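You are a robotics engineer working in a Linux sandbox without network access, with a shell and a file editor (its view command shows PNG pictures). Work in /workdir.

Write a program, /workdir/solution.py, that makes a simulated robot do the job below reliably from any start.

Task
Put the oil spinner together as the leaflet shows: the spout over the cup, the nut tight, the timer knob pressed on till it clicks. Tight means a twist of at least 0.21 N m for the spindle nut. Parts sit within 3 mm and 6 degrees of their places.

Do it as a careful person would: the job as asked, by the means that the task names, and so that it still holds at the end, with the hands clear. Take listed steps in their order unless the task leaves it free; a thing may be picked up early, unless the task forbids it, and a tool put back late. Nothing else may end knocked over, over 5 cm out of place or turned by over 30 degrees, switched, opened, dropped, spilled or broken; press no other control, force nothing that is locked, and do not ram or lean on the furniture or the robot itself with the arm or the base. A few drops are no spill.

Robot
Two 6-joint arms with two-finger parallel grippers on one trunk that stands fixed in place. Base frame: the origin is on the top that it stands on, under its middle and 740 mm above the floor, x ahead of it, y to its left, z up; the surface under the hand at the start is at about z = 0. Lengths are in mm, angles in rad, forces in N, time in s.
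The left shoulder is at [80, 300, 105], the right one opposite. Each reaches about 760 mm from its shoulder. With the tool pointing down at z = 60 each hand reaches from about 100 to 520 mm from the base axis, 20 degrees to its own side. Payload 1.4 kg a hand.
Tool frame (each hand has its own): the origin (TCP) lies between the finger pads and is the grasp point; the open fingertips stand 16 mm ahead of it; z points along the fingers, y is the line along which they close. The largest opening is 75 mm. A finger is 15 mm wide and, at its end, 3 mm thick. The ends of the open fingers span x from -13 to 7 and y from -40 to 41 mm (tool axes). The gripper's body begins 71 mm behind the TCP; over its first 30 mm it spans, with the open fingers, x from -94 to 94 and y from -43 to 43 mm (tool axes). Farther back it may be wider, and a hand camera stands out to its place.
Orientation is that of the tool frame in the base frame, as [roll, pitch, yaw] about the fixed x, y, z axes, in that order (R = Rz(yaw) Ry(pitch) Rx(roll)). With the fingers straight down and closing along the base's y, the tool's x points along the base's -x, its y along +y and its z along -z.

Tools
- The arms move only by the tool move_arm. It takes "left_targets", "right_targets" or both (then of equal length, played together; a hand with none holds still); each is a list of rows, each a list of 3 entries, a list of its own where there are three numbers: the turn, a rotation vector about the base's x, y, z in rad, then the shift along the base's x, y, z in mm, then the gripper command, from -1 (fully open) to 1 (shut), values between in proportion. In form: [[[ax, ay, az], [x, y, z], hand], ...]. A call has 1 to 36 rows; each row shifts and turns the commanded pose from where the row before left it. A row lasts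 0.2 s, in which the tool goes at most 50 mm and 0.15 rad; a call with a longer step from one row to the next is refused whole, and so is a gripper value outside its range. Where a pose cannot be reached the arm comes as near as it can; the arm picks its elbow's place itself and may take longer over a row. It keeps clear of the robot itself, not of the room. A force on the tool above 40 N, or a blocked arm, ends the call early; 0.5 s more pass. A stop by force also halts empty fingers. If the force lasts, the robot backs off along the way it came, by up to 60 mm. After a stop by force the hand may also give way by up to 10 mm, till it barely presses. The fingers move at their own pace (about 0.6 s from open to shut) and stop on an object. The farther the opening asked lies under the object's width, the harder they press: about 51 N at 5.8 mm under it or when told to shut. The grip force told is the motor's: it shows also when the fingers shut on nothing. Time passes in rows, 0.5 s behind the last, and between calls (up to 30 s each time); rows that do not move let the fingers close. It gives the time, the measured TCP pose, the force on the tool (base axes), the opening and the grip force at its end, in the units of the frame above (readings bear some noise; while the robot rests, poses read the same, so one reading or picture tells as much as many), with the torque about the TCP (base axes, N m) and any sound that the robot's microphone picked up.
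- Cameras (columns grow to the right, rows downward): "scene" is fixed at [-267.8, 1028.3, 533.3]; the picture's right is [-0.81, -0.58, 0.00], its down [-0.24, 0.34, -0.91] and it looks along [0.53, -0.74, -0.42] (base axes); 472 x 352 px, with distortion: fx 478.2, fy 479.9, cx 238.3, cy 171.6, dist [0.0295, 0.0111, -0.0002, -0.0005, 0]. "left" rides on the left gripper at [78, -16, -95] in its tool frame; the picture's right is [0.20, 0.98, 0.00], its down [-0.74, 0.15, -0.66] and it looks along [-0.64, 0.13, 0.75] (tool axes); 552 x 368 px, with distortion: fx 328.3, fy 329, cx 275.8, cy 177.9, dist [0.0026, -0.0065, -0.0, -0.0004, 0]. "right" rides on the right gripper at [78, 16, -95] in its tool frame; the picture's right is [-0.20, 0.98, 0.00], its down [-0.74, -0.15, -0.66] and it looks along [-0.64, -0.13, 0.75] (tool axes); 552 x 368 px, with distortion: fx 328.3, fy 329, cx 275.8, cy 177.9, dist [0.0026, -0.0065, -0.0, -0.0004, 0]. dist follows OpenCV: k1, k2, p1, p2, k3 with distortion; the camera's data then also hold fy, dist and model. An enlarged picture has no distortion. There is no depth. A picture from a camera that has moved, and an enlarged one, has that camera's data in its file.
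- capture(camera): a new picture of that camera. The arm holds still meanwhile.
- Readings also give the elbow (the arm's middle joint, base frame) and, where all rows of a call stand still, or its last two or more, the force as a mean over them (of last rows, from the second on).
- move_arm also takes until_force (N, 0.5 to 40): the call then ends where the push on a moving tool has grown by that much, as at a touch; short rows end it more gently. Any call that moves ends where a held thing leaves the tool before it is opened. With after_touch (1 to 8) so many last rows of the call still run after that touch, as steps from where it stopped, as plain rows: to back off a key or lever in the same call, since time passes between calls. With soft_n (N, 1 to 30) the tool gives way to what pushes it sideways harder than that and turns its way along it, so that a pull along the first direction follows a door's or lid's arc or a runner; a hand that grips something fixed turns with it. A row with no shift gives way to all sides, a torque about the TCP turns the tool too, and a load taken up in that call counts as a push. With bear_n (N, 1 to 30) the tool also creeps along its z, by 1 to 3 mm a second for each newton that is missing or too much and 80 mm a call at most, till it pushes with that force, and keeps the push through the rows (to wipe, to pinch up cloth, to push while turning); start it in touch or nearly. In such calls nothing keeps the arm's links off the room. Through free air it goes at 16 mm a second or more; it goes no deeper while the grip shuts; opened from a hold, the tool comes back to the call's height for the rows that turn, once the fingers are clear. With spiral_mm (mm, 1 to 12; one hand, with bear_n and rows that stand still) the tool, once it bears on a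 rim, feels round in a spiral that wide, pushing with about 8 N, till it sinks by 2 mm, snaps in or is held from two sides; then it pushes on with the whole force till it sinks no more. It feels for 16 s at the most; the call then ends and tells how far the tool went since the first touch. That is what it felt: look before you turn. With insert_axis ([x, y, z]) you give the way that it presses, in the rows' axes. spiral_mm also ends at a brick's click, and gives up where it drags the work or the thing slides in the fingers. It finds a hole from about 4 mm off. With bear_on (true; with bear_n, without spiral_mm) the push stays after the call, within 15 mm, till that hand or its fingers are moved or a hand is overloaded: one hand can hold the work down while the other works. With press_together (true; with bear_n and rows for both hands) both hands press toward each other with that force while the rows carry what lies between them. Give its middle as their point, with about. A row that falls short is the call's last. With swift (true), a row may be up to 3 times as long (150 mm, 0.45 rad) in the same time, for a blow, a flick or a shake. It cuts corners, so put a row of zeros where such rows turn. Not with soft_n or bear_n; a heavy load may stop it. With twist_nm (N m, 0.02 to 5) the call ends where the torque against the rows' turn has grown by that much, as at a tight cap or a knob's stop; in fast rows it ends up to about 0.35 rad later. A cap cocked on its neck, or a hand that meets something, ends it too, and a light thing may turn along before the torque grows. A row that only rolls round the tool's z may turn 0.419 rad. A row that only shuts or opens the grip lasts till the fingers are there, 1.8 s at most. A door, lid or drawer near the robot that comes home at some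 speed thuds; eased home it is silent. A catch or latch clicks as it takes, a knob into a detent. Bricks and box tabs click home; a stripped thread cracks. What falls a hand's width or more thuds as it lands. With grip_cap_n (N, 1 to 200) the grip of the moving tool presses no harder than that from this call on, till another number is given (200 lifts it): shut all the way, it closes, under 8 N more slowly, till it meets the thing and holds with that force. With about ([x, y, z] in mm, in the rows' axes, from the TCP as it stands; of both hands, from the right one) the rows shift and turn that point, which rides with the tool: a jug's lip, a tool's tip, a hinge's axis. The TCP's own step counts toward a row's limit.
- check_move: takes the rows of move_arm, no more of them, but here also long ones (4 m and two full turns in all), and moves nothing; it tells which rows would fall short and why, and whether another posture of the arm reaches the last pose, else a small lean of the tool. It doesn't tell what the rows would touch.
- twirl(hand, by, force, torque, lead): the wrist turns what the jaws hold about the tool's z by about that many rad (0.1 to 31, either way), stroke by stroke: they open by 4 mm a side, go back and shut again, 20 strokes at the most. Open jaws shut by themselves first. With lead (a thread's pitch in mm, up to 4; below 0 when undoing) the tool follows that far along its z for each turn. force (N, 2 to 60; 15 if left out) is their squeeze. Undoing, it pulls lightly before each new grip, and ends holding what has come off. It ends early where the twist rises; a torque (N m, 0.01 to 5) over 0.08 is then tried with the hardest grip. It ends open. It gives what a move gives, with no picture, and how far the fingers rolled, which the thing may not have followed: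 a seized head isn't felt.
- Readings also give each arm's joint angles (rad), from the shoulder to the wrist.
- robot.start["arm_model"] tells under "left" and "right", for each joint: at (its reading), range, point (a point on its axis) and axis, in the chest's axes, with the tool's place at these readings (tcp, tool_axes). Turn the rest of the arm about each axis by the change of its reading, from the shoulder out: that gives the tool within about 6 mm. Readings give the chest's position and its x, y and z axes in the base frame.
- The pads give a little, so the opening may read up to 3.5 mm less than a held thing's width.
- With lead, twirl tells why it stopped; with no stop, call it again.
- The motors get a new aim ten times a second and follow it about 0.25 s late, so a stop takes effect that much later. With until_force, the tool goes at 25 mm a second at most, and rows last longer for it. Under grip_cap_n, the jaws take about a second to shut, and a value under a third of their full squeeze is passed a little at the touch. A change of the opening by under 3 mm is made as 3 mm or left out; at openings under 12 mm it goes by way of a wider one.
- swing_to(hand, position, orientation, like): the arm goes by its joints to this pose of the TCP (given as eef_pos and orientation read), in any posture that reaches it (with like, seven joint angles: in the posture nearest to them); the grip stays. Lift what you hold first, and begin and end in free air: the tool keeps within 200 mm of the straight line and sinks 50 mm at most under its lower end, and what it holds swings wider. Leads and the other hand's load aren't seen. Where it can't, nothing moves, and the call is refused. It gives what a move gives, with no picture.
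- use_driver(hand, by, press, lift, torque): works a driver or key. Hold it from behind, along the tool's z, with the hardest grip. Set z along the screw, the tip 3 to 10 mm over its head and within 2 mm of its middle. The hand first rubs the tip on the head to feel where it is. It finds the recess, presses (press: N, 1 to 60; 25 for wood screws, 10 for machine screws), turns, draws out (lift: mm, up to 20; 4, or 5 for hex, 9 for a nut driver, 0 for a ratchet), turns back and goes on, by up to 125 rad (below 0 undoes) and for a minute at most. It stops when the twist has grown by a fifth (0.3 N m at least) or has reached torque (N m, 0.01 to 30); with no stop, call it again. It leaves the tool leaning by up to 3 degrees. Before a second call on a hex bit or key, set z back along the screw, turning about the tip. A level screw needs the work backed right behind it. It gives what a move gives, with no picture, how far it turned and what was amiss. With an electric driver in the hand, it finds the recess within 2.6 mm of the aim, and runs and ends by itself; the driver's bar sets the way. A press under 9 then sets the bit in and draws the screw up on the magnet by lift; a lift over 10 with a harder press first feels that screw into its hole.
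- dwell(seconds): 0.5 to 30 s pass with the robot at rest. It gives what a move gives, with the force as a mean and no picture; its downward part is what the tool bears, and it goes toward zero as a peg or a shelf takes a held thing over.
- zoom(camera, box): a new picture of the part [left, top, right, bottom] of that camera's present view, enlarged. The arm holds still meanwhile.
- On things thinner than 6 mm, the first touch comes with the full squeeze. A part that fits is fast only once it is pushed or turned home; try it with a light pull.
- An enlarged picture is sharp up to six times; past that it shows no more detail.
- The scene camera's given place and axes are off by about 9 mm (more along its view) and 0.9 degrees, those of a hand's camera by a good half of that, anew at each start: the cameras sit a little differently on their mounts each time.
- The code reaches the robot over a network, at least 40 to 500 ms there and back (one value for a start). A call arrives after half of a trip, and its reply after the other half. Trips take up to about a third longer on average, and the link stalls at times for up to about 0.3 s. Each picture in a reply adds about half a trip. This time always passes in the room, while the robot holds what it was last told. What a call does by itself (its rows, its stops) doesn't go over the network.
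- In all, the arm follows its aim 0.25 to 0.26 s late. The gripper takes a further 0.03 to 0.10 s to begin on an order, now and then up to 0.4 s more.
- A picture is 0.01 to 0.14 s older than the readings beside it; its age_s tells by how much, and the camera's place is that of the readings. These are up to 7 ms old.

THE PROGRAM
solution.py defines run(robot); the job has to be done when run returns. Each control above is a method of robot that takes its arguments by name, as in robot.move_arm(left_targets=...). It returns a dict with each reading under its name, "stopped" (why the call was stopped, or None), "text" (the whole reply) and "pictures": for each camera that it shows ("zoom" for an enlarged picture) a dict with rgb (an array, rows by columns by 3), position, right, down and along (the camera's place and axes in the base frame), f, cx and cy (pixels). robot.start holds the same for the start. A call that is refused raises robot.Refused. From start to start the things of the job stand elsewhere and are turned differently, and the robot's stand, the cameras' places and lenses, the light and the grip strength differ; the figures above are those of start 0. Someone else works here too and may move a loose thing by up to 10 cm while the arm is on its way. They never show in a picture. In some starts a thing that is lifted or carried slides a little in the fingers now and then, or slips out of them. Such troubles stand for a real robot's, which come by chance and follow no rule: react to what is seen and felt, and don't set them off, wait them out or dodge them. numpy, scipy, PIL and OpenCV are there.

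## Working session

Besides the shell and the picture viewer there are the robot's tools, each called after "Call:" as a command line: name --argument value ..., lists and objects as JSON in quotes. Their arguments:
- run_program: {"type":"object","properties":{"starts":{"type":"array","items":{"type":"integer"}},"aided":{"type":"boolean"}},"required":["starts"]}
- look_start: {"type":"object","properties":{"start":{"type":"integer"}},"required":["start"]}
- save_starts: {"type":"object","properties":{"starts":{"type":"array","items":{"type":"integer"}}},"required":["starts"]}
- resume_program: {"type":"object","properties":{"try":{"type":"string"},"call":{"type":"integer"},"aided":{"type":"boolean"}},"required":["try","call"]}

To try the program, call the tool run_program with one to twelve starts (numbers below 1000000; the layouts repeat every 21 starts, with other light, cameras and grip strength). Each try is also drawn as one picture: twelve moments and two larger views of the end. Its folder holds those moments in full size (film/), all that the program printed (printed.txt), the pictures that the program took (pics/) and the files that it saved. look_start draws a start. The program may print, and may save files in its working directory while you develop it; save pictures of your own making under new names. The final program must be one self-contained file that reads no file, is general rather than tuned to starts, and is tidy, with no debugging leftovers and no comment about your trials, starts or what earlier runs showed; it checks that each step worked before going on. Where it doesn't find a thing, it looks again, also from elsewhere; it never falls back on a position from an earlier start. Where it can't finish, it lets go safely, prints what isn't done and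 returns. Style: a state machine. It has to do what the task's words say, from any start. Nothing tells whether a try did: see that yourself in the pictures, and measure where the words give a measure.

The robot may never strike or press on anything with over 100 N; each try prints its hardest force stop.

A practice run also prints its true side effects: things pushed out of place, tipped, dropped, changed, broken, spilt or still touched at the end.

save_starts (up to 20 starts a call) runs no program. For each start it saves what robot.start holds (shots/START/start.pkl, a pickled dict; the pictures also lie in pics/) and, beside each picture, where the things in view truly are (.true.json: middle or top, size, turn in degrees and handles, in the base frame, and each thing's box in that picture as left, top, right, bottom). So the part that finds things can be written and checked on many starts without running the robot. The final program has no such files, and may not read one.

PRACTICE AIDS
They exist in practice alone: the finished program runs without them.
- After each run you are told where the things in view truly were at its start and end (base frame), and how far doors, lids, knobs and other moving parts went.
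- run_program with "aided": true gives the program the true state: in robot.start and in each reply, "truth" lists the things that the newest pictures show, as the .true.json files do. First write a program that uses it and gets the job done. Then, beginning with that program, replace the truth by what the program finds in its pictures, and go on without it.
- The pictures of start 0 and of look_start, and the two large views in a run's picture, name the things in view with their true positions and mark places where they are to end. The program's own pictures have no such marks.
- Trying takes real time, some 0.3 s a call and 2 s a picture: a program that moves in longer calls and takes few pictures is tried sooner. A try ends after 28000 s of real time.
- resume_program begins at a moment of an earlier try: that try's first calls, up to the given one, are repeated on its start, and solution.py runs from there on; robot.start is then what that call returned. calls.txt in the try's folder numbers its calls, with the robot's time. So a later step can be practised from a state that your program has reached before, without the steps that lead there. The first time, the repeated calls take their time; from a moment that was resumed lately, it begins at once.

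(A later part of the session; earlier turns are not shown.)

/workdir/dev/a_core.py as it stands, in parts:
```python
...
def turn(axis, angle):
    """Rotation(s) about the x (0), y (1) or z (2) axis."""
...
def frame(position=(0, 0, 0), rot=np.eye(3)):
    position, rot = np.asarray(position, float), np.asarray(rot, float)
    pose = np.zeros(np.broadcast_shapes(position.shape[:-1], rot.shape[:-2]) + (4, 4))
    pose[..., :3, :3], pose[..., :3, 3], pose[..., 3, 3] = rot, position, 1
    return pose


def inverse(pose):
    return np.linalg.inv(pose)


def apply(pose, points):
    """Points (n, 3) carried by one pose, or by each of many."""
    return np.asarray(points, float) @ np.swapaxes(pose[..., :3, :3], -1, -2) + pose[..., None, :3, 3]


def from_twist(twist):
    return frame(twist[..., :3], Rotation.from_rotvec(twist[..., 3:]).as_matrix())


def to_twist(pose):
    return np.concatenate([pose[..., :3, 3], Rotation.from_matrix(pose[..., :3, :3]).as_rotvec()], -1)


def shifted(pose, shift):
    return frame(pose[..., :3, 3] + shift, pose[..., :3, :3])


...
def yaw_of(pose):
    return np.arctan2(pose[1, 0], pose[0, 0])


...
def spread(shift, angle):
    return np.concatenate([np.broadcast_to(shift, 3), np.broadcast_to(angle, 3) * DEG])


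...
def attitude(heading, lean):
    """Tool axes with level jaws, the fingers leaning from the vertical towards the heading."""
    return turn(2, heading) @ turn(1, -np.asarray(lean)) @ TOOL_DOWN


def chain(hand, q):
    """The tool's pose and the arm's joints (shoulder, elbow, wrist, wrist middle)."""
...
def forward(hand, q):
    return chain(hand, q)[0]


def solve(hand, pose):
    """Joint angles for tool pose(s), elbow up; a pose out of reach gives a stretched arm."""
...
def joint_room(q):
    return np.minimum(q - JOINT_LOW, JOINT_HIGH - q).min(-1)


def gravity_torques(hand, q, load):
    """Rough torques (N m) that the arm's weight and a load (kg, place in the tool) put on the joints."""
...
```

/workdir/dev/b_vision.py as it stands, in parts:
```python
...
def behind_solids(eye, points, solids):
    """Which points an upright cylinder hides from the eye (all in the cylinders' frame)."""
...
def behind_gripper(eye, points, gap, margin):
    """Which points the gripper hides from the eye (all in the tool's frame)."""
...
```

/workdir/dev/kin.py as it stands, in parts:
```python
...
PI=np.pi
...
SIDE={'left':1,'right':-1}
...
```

View /workdir/m1.png

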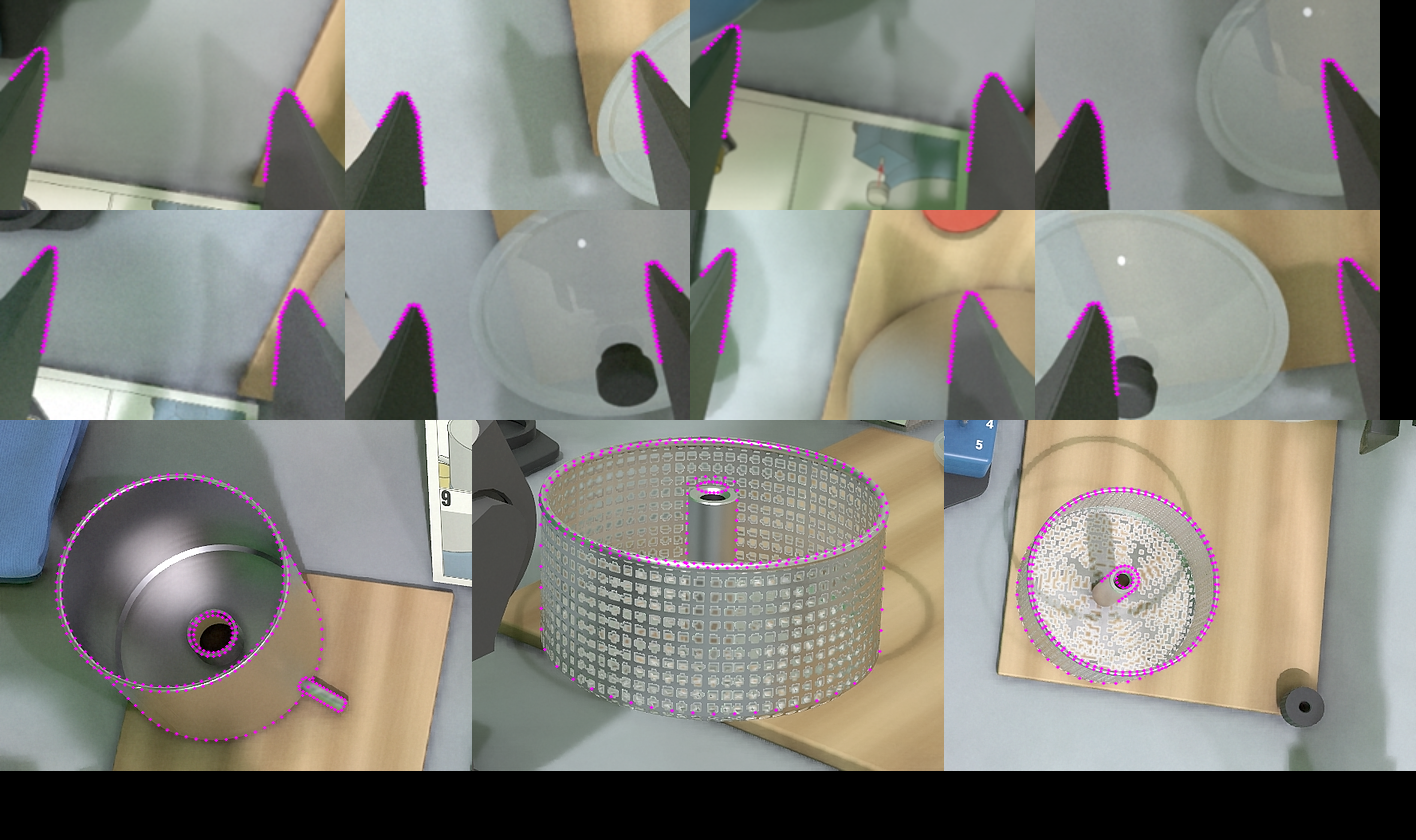

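```bash
cd /workdir/dev; cat > b_shapes.py <<'E'


# ---------------------------------------------------------------- shapes

@dataclass
class Piece:
    """A convex piece whose outline, between two heights, shows as an edge."""
    points: np.ndarray
    colour: str = ""
    samples: int = 48
    slack: float = 0.25
    heights: tuple = (-np.inf, np.inf)


@dataclass
class Shape:
    """A part: its edges, its bulk as upright cylinders (x, y, radius, low, high, wall) and its grip."""
    pieces: list
    solids: list
    radius: float
    height: float
    colour: str = ""
    mass: float = 0.02
    grip_height: float = 0.0
    grip_width: float = 0.0
    squeeze: float = 25.0
    lean: float = 25.0
    seat: tuple = (0, 0, 0)
    entry: float = 0.0
    skin: np.ndarray = field(init=False)

    def __post_init__(self):
        self.skin = np.vstack([lathe((radius, low), (radius, (low + high) / 2), (radius, high), at=(x, y),
                                     steps=int(6 + radius / 4)) for x, y, radius, low, high, _ in self.solids])


def lathe(*profile, at=(0, 0), steps=64):
    angles = np.linspace(0, 2 * PI, steps, endpoint=False)
    return np.vstack([np.column_stack([at[0] + r * np.cos(angles), at[1] + r * np.sin(angles), np.full(steps, z)])
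                      for r, z in profile])


def fillet(radius, height, size):
    return [(radius - size + size * np.cos(a), height - size + size * np.sin(a)) for a in np.linspace(0, PI / 2, 5)]


def block(xs, ys, zs):
    return np.array([[x, y, z] for x in xs for y in ys for z in zs], float)


def washer(radius, height, bevel, colour):
    body = lathe((radius - bevel, 0), (radius, bevel), (radius, height - bevel), (radius - bevel, height))
    return [Piece(body, colour, 70), Piece(lathe((6.9, height)), "", 16)]


SPINDLE_TOP = 222.0
TIMER_X = 116.8
RING_X = -130.8
TIMER_BOX = np.vstack([lathe((3.3, 6), *fillet(3.3, 55.1, 3.3), at=(x, y), steps=16)
                       for x in (73, 142) for y in (-26.8, 26.8)])
SPOUT = np.vstack([lathe((5.8, 0), steps=20)[:, ::-1] + end for end in ([88.7, 0, 18.1], [127.5, 0, 15.6])])
SHAPES = {
    "base": Shape(
        [Piece(lathe((90.5, 6), *fillet(90.5, 83.2, 8.8), (15, 86.1)), "blue", 90, 0.4),
         Piece(TIMER_BOX, "blue", 50, 0.4),
         Piece(lathe((4.5, 106), (4.5, 204), steps=24), "", 50, 0.25, (108, 202)),
         Piece(lathe((3.8, 204), (3.8, 220), (2.8, SPINDLE_TOP), steps=24), "", 24, 0.25, (206, np.inf)),
         Piece(lathe((15.7, 86), (15.7, 103), (12.7, 106)), "", 20, 0.4),
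         Piece(lathe((3, 55), (3, 67.5), (2, 69), at=(TIMER_X, 0), steps=24), "", 14, 0.25, (56, np.inf))]
        + [Piece(block((-96.3, -92.1), (y - 2.5, y + 2.5), (70, 108.9)), "black", 14, 0.4, (84, np.inf))
           for y in (-10.3, 10.3)],
        [(0, 0, 90.5, 6, 84, 0), (0, 0, 15.7, 84, 106, 0), (0, 0, 4.5, 106, SPINDLE_TOP, 0),
         (TIMER_X, 0, 3, 55, 69, 0), (RING_X, 0, 32, 0, 13, 3), (-94, -10, 3.2, 70, 109, 0), (-94, 10, 3.2, 70, 109, 0)]
        + [(x, y, 17, 0, 55, 0) for x in (95, 113, 131) for y in (-15, 15)],
        90.5, 80, "blue"),
    "cup": Shape(
        [Piece(lathe((25.4, 0), (26.4, 1), (28, 56)), "yellow", 70), Piece(lathe((26.4, 56)), "", 40)],
        [(0, 0, 27.2, 0, 56, 2)], 28, 56, "yellow",
        grip_height=42, grip_width=55, squeeze=9, seat=(RING_X, 0, 6), entry=13),
    "drum": Shape(
        [Piece(lathe((90, 126.5), (89, 128)), "", 80, 0.3), Piece(lathe((86, 127)), "", 80, 0.3),
         Piece(lathe((86.7, 0), (88.7, 2), (88.7, 120)), "", 70, 0.4, (-1, 118)), Piece(SPOUT, "", 30, 0.3),
         Piece(lathe((20.1, 19)), "", 16, 0.5)],
        [(0, 0, 89, 0, 128, 3), (0, 0, 87, 0, 2, 0), (0, 0, 20, 0, 19, 4)]
        + [(x, 0, 6, 11, 23, 0) for x in (98, 110, 122)],
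        88, 128, "steel", mass=0.45, grip_height=108, grip_width=3, squeeze=200, lean=52,
        seat=(0, 0, 86), entry=SPINDLE_TOP),
    "seal": Shape(washer(22, 12, 1.5, "red"), [(0, 0, 22, 0, 12, 0)], 21, 12, "red",
                  grip_height=10.5, grip_width=44, squeeze=14, seat=(0, 0, 106), entry=SPINDLE_TOP),
    "hub": Shape(washer(27, 16, 0.8, "brass"), [(0, 0, 27, 0, 16, 0)], 26.5, 16, "brass", mass=0.2,
                 grip_height=11.5, grip_width=54, squeeze=30, seat=(0, 0, 118), entry=SPINDLE_TOP),
    "basket": Shape(
        [Piece(lathe((75, 68.5), (74, 70)), "", 80, 0.3), Piece(lathe((72.4, 69)), "", 80, 0.3),
         Piece(lathe((10.7, 3), (10.7, 70)), "", 40, 0.3, (10, np.inf)), Piece(lathe((5.6, 69)), "black", 14, 0.4),
         Piece(lathe((74.4, 0), (74.4, 66)), "", 40, 0.8, (4, 64))],
        [(0, 0, 75, 0, 70, 2.5), (0, 0, 73, 0, 2, 0), (0, 0, 10.7, 0, 70, 0)], 73.7, 70, "steel", mass=0.2,
        grip_height=54, grip_width=21.4, squeeze=35, seat=(0, 0, 134), entry=SPINDLE_TOP),
    "nut": Shape(
        [Piece(lathe((15.8, 10.3), (15.8, 23), (15, 24)), "black", 60),
         Piece(lathe((7.6, 0), (7.6, 10.3)), "black", 24), Piece(lathe((5, 24)), "", 12)],
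        [(0, 0, 16, 10.3, 24, 0), (0, 0, 7.6, 0, 10.3, 0)], 15.5, 24, "black",
        grip_height=19, grip_width=32, squeeze=22, lean=32, seat=(0, 0, 204), entry=SPINDLE_TOP),
    "lid": Shape(
        [Piece(lathe((14.6, 46.8), (15.6, 47.8), *fillet(15.6, 60, 2)), "black", 44),
         Piece(lathe((11.8, 34), (11.8, 46.8)), "black", 16, 0.4), Piece(lathe((92, 7.3), (92, 9.3)), "", 100, 0.4)],
        [(0, 0, 15.6, 46.8, 60, 0), (0, 0, 11.8, 34, 46.8, 0), (0, 0, 92, 7, 11, 0), (0, 0, 84.5, 0, 16, 0),
         (0, 0, 68, 16, 26, 0), (0, 0, 42, 26, 35, 0)], 15, 60, "black", mass=0.12,
        grip_height=55, grip_width=31, squeeze=30, lean=35, seat=(0, 0, 207), entry=224),
    "knob": Shape(
        [Piece(lathe((15, 0), (15, 11.2), *fillet(13.9, 21, 3.3)), "white", 60)], [(0, 0, 15, 0, 21, 0)],
        13.5, 21, "white", grip_height=12, grip_width=30, squeeze=200, lean=0, seat=(TIMER_X, 0, 56), entry=69),
}
ORDER = ("cup", "drum", "seal", "hub", "basket", "nut", "lid", "knob")

# A finger, from its inner face outwards: height along the tool, reach along -x, thickness.
FINGER_LEVELS = [(16, -6, 3.5), (7, -14, 5), (-4, -25, 7.5), (-15, -38, 12), (-27, -54, 17), (-36, -72, 22),
                 (-43, -96, 27), (-57, -96, 28), (-70, -94, 22)]
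FINGER = np.vstack([block(np.linspace(6.5, reach, int((6.5 - reach) / 11) + 2), (1, thickness), [z])
                    for z, reach, thickness in FINGER_LEVELS])
FINGER_PLANES = np.unique(ConvexHull(FINGER).equations.round(5), axis=0)
HOUSING = block(np.linspace(-94, 6, 7), np.linspace(-43, 43, 6), (-71, -88))
HOUSING_PLANES = np.unique(ConvexHull(np.vstack([HOUSING, block((-75, -13), (-31, 31), [-200])])).equations.round(5),
                           axis=0)
TIP = np.vstack([block((5.4, -5.3), (1.1, 2.7), [16]), block((6.4, -6.3), (1.1, 3.7), [15]),
                 block((6.5, -23.1), (1.1, 7), [-4])])
FINGERTIPS = [Piece((TIP + [0, FULL_GAP / 2, 0]) * [1, side, 1], "black", 50, 0.2, (-2, np.inf)) for side in (1, -1)]
PAD = np.array([0.0, 0.0, 10.0])
E
cat > c_world.py <<'E'


# ---------------------------------------------------------------- what is known of the world

ARM_DOUBT = np.concatenate([np.full(6, 1.2 * DEG), np.array([0, 0.1, 0.15, 0.4, 0.5, 0.5]) * DEG,
                            np.array([0.15, 0.2, 0.2, 0.3, 0.3, 0.3]) * DEG, spread(3, 0.5)])
OFFSETS, FLEX, WANDER, MOUNT = (slice(k, k + 6) for k in range(0, 24, 6))


class World:
    """A Kalman filter over both arms' errors and the poses of the parts.

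    An arm's true joints are its readings plus fixed offsets, flex under gravity and a
    slowly wandering rest. A part's pose is kept relative to what carries it: the table
    (None), the spinner's base or a hand.
    """

    def __init__(self, mounts):
        self.mounts = mounts
        self.slots = {hand: slice(24 * i, 24 * i + 24) for i, hand in enumerate(HANDS)}
        self.slots.update({name: slice(48 + 6 * i, 54 + 6 * i) for i, name in enumerate(SHAPES)})
        self.state = np.zeros(48 + 6 * len(SHAPES))
        self.covariance = np.diag(np.concatenate([ARM_DOUBT, ARM_DOUBT, np.zeros(6 * len(SHAPES))]) ** 2)
        self.poses, self.carrier, self.joints = {}, {}, {}
        self.gap = dict.fromkeys(HANDS, FULL_GAP)
        self.unexplored = SPINDLE_TOP + 15

    def held(self, hand):
        return next((name for name in self.poses if self.carrier[name] == hand), None)

    def load(self, hand):
        name = self.held(hand)
        if name is None:
            return 0.0, np.zeros(3)
        return SHAPES[name].mass, apply(self.poses[name], [UP * SHAPES[name].height / 3])[0]

    def joint_errors(self, hand, q, state=None):
        arm = (self.state if state is None else state)[..., self.slots[hand]]
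        return arm[..., OFFSETS] + arm[..., FLEX] * gravity_torques(hand, q, self.load(hand)) + arm[..., WANDER]

    def true_joints(self, hand, state=None):
        return self.joints[hand] + self.joint_errors(hand, self.joints[hand], state)

    def tool(self, hand, state=None):
        return forward(hand, self.true_joints(hand, state))

    def mount(self, hand, state=None):
        return self.mounts[hand] @ from_twist((self.state if state is None else state)[..., self.slots[hand]][..., MOUNT])

    def camera(self, hand, state=None):
        return self.tool(hand, state) @ self.mount(hand, state)

    def pose(self, name, state=None):
        if name in HANDS:
            return self.tool(name, state)
        pose = self.poses[name] if state is None else self.poses[name] @ from_twist(state[..., self.slots[name]])
        return pose if self.carrier[name] is None else self.pose(self.carrier[name], state) @ pose

    def position(self, name):
        return self.pose(name)[:3, 3]

    def read(self, hand, joints, gap):
        """Takes new readings; the farther the arm went, the less its wandering error stays the same."""
        travel = np.linalg.norm(joints - self.joints.get(hand, joints))
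        kept = np.exp(-travel / 1.0 - (0.01 if travel > 0.004 else 0))
        index = np.arange(len(self.state))[self.slots[hand]][WANDER]
        self.state[index] *= kept
        self.covariance[index] *= kept
        self.covariance[:, index] *= kept
        self.covariance[index, index] += (1 - kept ** 2) * ARM_DOUBT[WANDER] ** 2
        self.joints[hand], self.gap[hand] = joints, gap

    def put(self, name, pose, doubt, carrier=None):
        """Starts a part's estimate afresh from a pose in the base frame."""
        slot = self.slots[name]
        self.poses[name] = pose if carrier is None else inverse(self.pose(carrier)) @ pose
        self.carrier[name] = carrier
        self.covariance[slot], self.covariance[:, slot] = 0, 0
        self.covariance[slot, slot] = np.diag(doubt ** 2)

    def loosen(self, name, doubt):
        self.covariance[self.slots[name], self.slots[name]] += np.diag(doubt ** 2)

    def forget(self, name):
        self.poses.pop(name, None)

    def snapshot(self):
        return self.state.copy(), self.covariance.copy(), dict(self.poses), dict(self.carrier)

    def restore(self, snapshot):
        self.state, self.covariance, self.poses, self.carrier = (item.copy() for item in snapshot)

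    def linearise(self, hand, name, state):
        """A thing's pose in a hand's camera, and how its twist changes with the state."""
        step = 1e-5
        states = state + step * np.vstack([np.zeros(len(state)), np.eye(len(state))])
        poses = inverse(self.camera(hand, states)) @ self.pose(name, states)
        return poses[0], to_twist(inverse(poses[0]) @ poses[1:]).T / step

    def expect(self, hand, name):
        pose, jacobian = self.linearise(hand, name, self.state)
        return pose, jacobian @ self.covariance @ jacobian.T + np.diag(spread(0.1, 0.03) ** 2)

    def update(self, hand, name, fit):
        change = np.zeros(len(self.state))
        for _ in range(3):
            pose, jacobian = self.linearise(hand, name, self.state + change)
            twist = to_twist(inverse(fit.pose) @ pose) - jacobian @ change
            cross = self.covariance @ jacobian.T
            gain = cross @ np.linalg.inv(np.eye(6) + fit.information @ jacobian @ cross)
            change = gain @ (fit.vector - fit.information @ twist)
        self.state += change
        self.covariance -= gain @ fit.information @ cross.T
        self.covariance = (self.covariance + self.covariance.T) / 2
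        for part in self.poses:
            self.poses[part] = self.poses[part] @ from_twist(self.state[self.slots[part]])
        self.state[48:] = 0

    def hidden(self, eye, points, ignore=(), hands=HANDS):
        """Which points (base frame) the parts and the grippers hide from an eye."""
        result = np.zeros(np.broadcast_shapes(eye.shape, points.shape)[:-1], bool)
        eye = eye.reshape(eye.shape[:-2] + (-1, 3))
        for name in self.poses:
            if name not in ignore:
                back = inverse(self.pose(name))
                solids = SHAPES[name].solids[:2 if name == "lid" else None]
                result |= behind_solids(apply(back, eye), apply(back, points), solids)
        for hand in hands:
            back = inverse(self.tool(hand))
            result |= behind_gripper(apply(back, eye), apply(back, points), self.gap[hand], 1.5)
        return result

    def clearance(self, hand, q, gap=None, held=None, ignore=(), floor=8.0):
        """The least distance from the arm, at each row of joint angles, to anything around it.

        held is a (name, pose in the tool) pair. Parts in ignore are no obstacle to the gripper;
        those in the ignored pair's place, floor included, are none to the held part.
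        """
        points, radii, tool_count = arm_spheres(hand, q, self.gap[hand] if gap is None else gap, self.mounts[hand])
        if held:
            skin = apply(forward(hand, q) @ held[1], SHAPES[held[0]].skin).astype(np.float32)
            points = np.concatenate([skin, points], 1)
            radii = np.concatenate([np.zeros(skin.shape[1], np.float32), radii])
            tool_count += skin.shape[1]
        x, y, z = np.moveaxis(points, -1, 0)
        spinner_y = self.position("base")[1] if "base" in self.poses else 0.0
        leaflet = np.maximum(np.maximum((535 + 0.58 * z - x) * 0.86, abs(y - spinner_y) - 250), z - 270)
        pole = np.hypot(x + np.maximum(z - 60, 0) * 0.15, y) - 55
        distance = np.minimum(np.minimum(z - floor, 730 - x), np.minimum(leaflet, pole)) - radii
        least = distance.min(1)
        for name in self.poses:
            if name not in ignore and self.carrier[name] != hand:
                least = np.minimum(least, solid_distance(apply(inverse(self.pose(name)).astype(np.float32), points),
                                                         radii, SHAPES[name].solids))
        others = link_spheres(OTHER[hand], self.true_joints(OTHER[hand]))
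        least = np.minimum(least, sphere_distance(points[:, ::2], radii[::2], *others))
        shoulder, elbow = chain(hand, q)[1][:2]
        own = np.stack([shoulder - 70 * UP + [-20, 0, 0]] + [shoulder + s * (elbow - shoulder) for s in (0, 0.25, 0.5)], 1)
        own = np.linalg.norm(points[:, :tool_count:2, None] - own[:, None], axis=-1).min(-1)
        return np.minimum(least, (own - radii[:tool_count:2]).min(1) - 52)


def solid_distance(points, radii, solids):
    least = np.full(len(points), 1e3)
    reach = max(np.hypot(x, y) + radius for x, y, radius, *_ in solids)
    near = (np.hypot(points[..., 0], points[..., 1]) < reach + radii + 40) & (points[..., 2] < SPINDLE_TOP + radii + 40)
    if near.any():
        rows, columns = np.nonzero(near)
        px, py, pz = points[near].T
        distance = np.full(len(rows), 1e3)
        for x, y, radius, low, high, wall in solids:
            out = np.hypot(px - x, py - y) - radius
            out = np.maximum(out, -out - wall) if wall else out
            over = np.maximum(low - pz, pz - high)
            gap = np.hypot(np.maximum(out, 0), np.maximum(over, 0)) + np.minimum(np.maximum(out, over), 0)
            distance = np.minimum(distance, gap)
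        np.minimum.at(least, rows, distance - radii[columns])
    return least


def sphere_distance(points, radii, centres, sizes):
    squares = (points ** 2).sum(-1)[..., None] - 2 * points @ centres.T + (centres ** 2).sum(-1)
    return ((np.sqrt(np.maximum(squares, 0)) - sizes).min(-1) - radii).min(-1)


def link_spheres(hand, q):
    """A few large spheres that cover a whole arm."""
    tool, (shoulder, elbow, wrist, middle) = chain(hand, q)
    gripper = apply(tool, [[0, -30, -8], [0, 30, -8], [-45, -25, -62], [-45, 25, -62], [-44, 0, -125],
                           [80, 0, -100], [30, 0, -110]])
    links = [shoulder - 70 * UP, middle] + [a + share * (b - a) for a, b in ((shoulder, elbow), (elbow, wrist))
                                            for share in (0.1, 0.4, 0.7, 1.0)]
    return np.vstack([gripper, links]), np.array([30, 30, 62, 62, 50, 34, 25, 60, 70] + [55] * 8)


def arm_spheres(hand, q, gap, mount):
    """Points with radii on the gripper, its camera and the outer links, for rows of joint angles."""
    tool, (_, elbow, wrist, middle) = chain(hand, q)
    camera = mount[:3, 3] - 6 * mount[:3, 2]
    stalk = [camera + share * (np.array([-18, 0, -118]) - camera) for share in np.linspace(0.15, 0.9, 7)]
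    fingers = [(FINGER + [0, gap / 2, 0]) * [1, side, 1] for side in (1, -1)]
    motors = [[-44, 0, -108], [-44, 0, -135], [-44, 0, -166], [-85, 0, -103]]
    local = np.vstack([camera, stalk, motors, *fingers, HOUSING])
    radii = np.zeros(len(local))
    radii[:12] = [14] + [7] * 7 + [32, 32, 36, 20]
    outward = (turn(2, q[:, 0]) @ turn(1, q[:, 1:4].sum(-1) - PI))[..., 0]
    links = [middle + 55 * outward, middle + 80 * outward, (wrist + middle) / 2]
    links += [wrist + share * (elbow - wrist) for share in (0, 0.2, 0.4, 0.6, 0.8)]
    points = np.concatenate([apply(tool, local), np.stack(links, 1)], 1)
    return points.astype(np.float32), np.concatenate([radii, [38, 38, 40] + [48] * 5]).astype(np.float32), len(local)
E
cat > off.py <<'E'
import json,pickle,sys,time
for f in 'a_core b_shapes b_vision c_world'.split(): exec(open(f+'.py').read())
np.set_printoptions(precision=1,suppress=True,linewidth=170)
MNT={h:frame([78,-16*SIDE[h],-95.4],Rotation.from_rotvec(v).as_matrix()) for h,v in (('left',[-.5993,-.4879,1.3043]),('right',[-.5147,-.6326,1.6904]))}
NM={'base':'base','cup':'cup','drum':'drum','seal':'seal','hub':'hub','basket':'basket','nut':'nut','lid':'lid','knob':'knob'}
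def truthpose(t):
    n=t['name'].split()[-1];c=np.array(t['centre'],float);y=t['yaw']*DEG
    if n=='base': return frame([c[0],c[1],0],turn(2,y))@frame([10,0,0])
    c[2]-=t['size'][2]/2
    if n=='drum': return frame(c,turn(2,y+PI))@frame([-19,0,0])
    return frame(c)
def layout(s):
    w=World(MNT)
    for h in HANDS: w.read(h,solve(h,frame([200,420*SIDE[h],420],attitude(SIDE[h]*.6,70*DEG))),75)
    for c in ['scene','left','right']:
        for t in json.load(open(f'../shots/{s}/pics/000_{c}.true.json'))['things']:
            n=t['name'].split()[-1]
            if n in SHAPES: w.put(n,truthpose(t),spread(1,1))
    return w
STARTS=[0,1,2,3,5,6,7,8,10,13,14,15,17,18,19]
E
cat > a6.py <<'E'
from off import *
A=np.arange(-45,76,5);Ps=np.arange(-180,180,6)
for name in ['knob','cup']:
 for s in STARTS:
  w=layout(s);sh=SHAPES[name];B=w.pose('base');src=w.pose(name) if name in w.poses else None;out=''
  for h in HANDS:
    al,ps=np.meshgrid(A*DEG,Ps*DEG,indexing='ij');G=frame([0,0,sh.grip_height],attitude(ps,al))@frame(-PAD)
    def ev(T,gap,floor,up):
        q=solve(h,T@G);room=np.minimum(joint_room(q),joint_room(solve(h,shifted(T@G,up*UP))));c=np.full(al.shape,-9.);k=room>.06
        if k.any(): c[k]=w.clearance(h,q[k],gap,None,[name],floor)
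        return c
    sn=w.snapshot();pk=ev(src,sh.grip_width+16,src[2,3]-8,50).max(1) if src is not None else np.zeros(len(A))
    if name=='knob':
        for n in ORDER[:-1]: w.put(n,B@frame(SHAPES[n].seat,turn(2,PI)),spread(1,1),'base')
    c=ev(frame((B@frame(sh.seat))[:3,3]),sh.grip_width+6,6,22);w.restore(sn)
    good=[f"{a}{'*' if p>=9 else ''}:{cc.max():.0f}" for a,cc,p in zip(A,c,pk) if cc.max()>(2 if name=='knob' else 8)]
    out+=f" | {h[0]} "+(' '.join(good) if name=='knob' else ' '.join([g for g in good if '*' in g][::3]))
  print(name,s,round(yaw_of(B)/DEG),out,flush=True)
E
time timeout 280 python3 a6.py
```

```text
knob 0 4  | l -45:3 -40:3 -35:3 -25*:3 | r 
knob 1 -93  | l -45:5 -40:5 65:4 70:4 | r -45:5 -40:5 -35:4 50:4 55:4 60:4 65:5 70:5
knob 2 -169  | l -45:5 -40:5 -35:5 -30*:5 -25*:5 -20*:5 -15*:5 50*:4 55:4 60:4 65:5 70:5 | r 65:5 70:5
knob 3 160  | l -20*:5 -15*:5 55:3 60:4 65:5 70:5 | r -30*:5 -25*:4 -20*:5 -15*:3 65:5 70:5
knob 5 -10  | l  | r -45:3 -40:3 -35:3 70:3
knob 6 -92  | l -45:5 -40:5 65:3 70:5 | r -45:5 -40:5 -35:5 50:4 55:4 60:4 65:5 70:5
knob 7 -163  | l -15*:5 | r 65:5 70:5
knob 8 -90  | l -45:5 -40:5 70:5 | r -45:5 -40:5 -35:5 50:4 55:4 60:4 65:5 70:5
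knob 10 13  | l -45:4 -40:4 -35:4 -30*:4 -25*:4 65:3 70:5 | r 
knob 13 -86  | l  | r -45:5 -40:5 -35:5 -30:5 50:4 55:4 60:4 65:5 70:5
knob 14 -4  | l  | r -40:2 -35:3
knob 15 0  | l -40:3 | r -45:3 -40:3
knob 17 159  | l 55:4 60:4 65:5 70:5 | r 
knob 18 172  | l -40:4 -35:5 -30*:5 -25*:5 -20*:5 -15*:5 50:4 55:4 60:4 65:5 70:5 | r -45:3 -40:5 -35:5 -30:5 -25:5 -20:5 -15:3 50*:4 55:4 60:4 65:5 70:5
knob 19 -96  | l -45:5 -40:5 -35:2 70:5 | r -45:5 -40:5 -35:4 50:4 55:4 60:4 65:5 70:5
cup 0 4  | l -45*:10 -30*:21 -15*:28 0*:29 15*:14 30*:19 45*:26 60*:12 | r 
cup 1 -93  | l -45*:12 -30*:14 -15*:21 0*:29 15*:16 30*:18 45*:18 | r 
cup 2 -169  | l -35*:8 -20*:13 -5*:28 10*:21 25*:10 | r 
cup 3 160  | l  | r 55*:9
cup 5 -10  | l -45*:12 -30*:27 -15*:28 0*:22 15*:14 30*:19 45*:26 60*:12 | r 
cup 6 -92  | l -45*:12 -30*:21 -15*:28 0*:29 15*:17 30*:19 45*:26 60*:12 | r 
cup 7 -163  | l -45*:12 -30*:21 -15*:28 0*:29 15*:17 45*:9 60*:11 | r 
cup 8 -90  | l -35*:10 -20*:11 5*:11 20*:12 35*:15 50*:18 | r 
cup 10 13  | l -5*:12 25*:10 | r 50*:26
cup 13 -86  | l  | r 
cup 14 -4  | l -30*:16 -15*:28 0*:29 15*:14 30*:19 45*:26 60*:12 | r 40*:25 55*:24
cup 15 0  | l -45*:12 -30*:27 -15*:28 0*:29 15*:14 30*:20 45*:26 60*:12 | r 
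cup 17 159  | l 10*:20 25*:10 | r 
cup 18 172  | l  | r 
cup 19 -96  | l -35*:10 -20*:14 -5*:14 10*:15 25*:13 40*:18 55*:13 | r 
real	0m11.266s
user	0m10.660s
sys	0m0.724s
```

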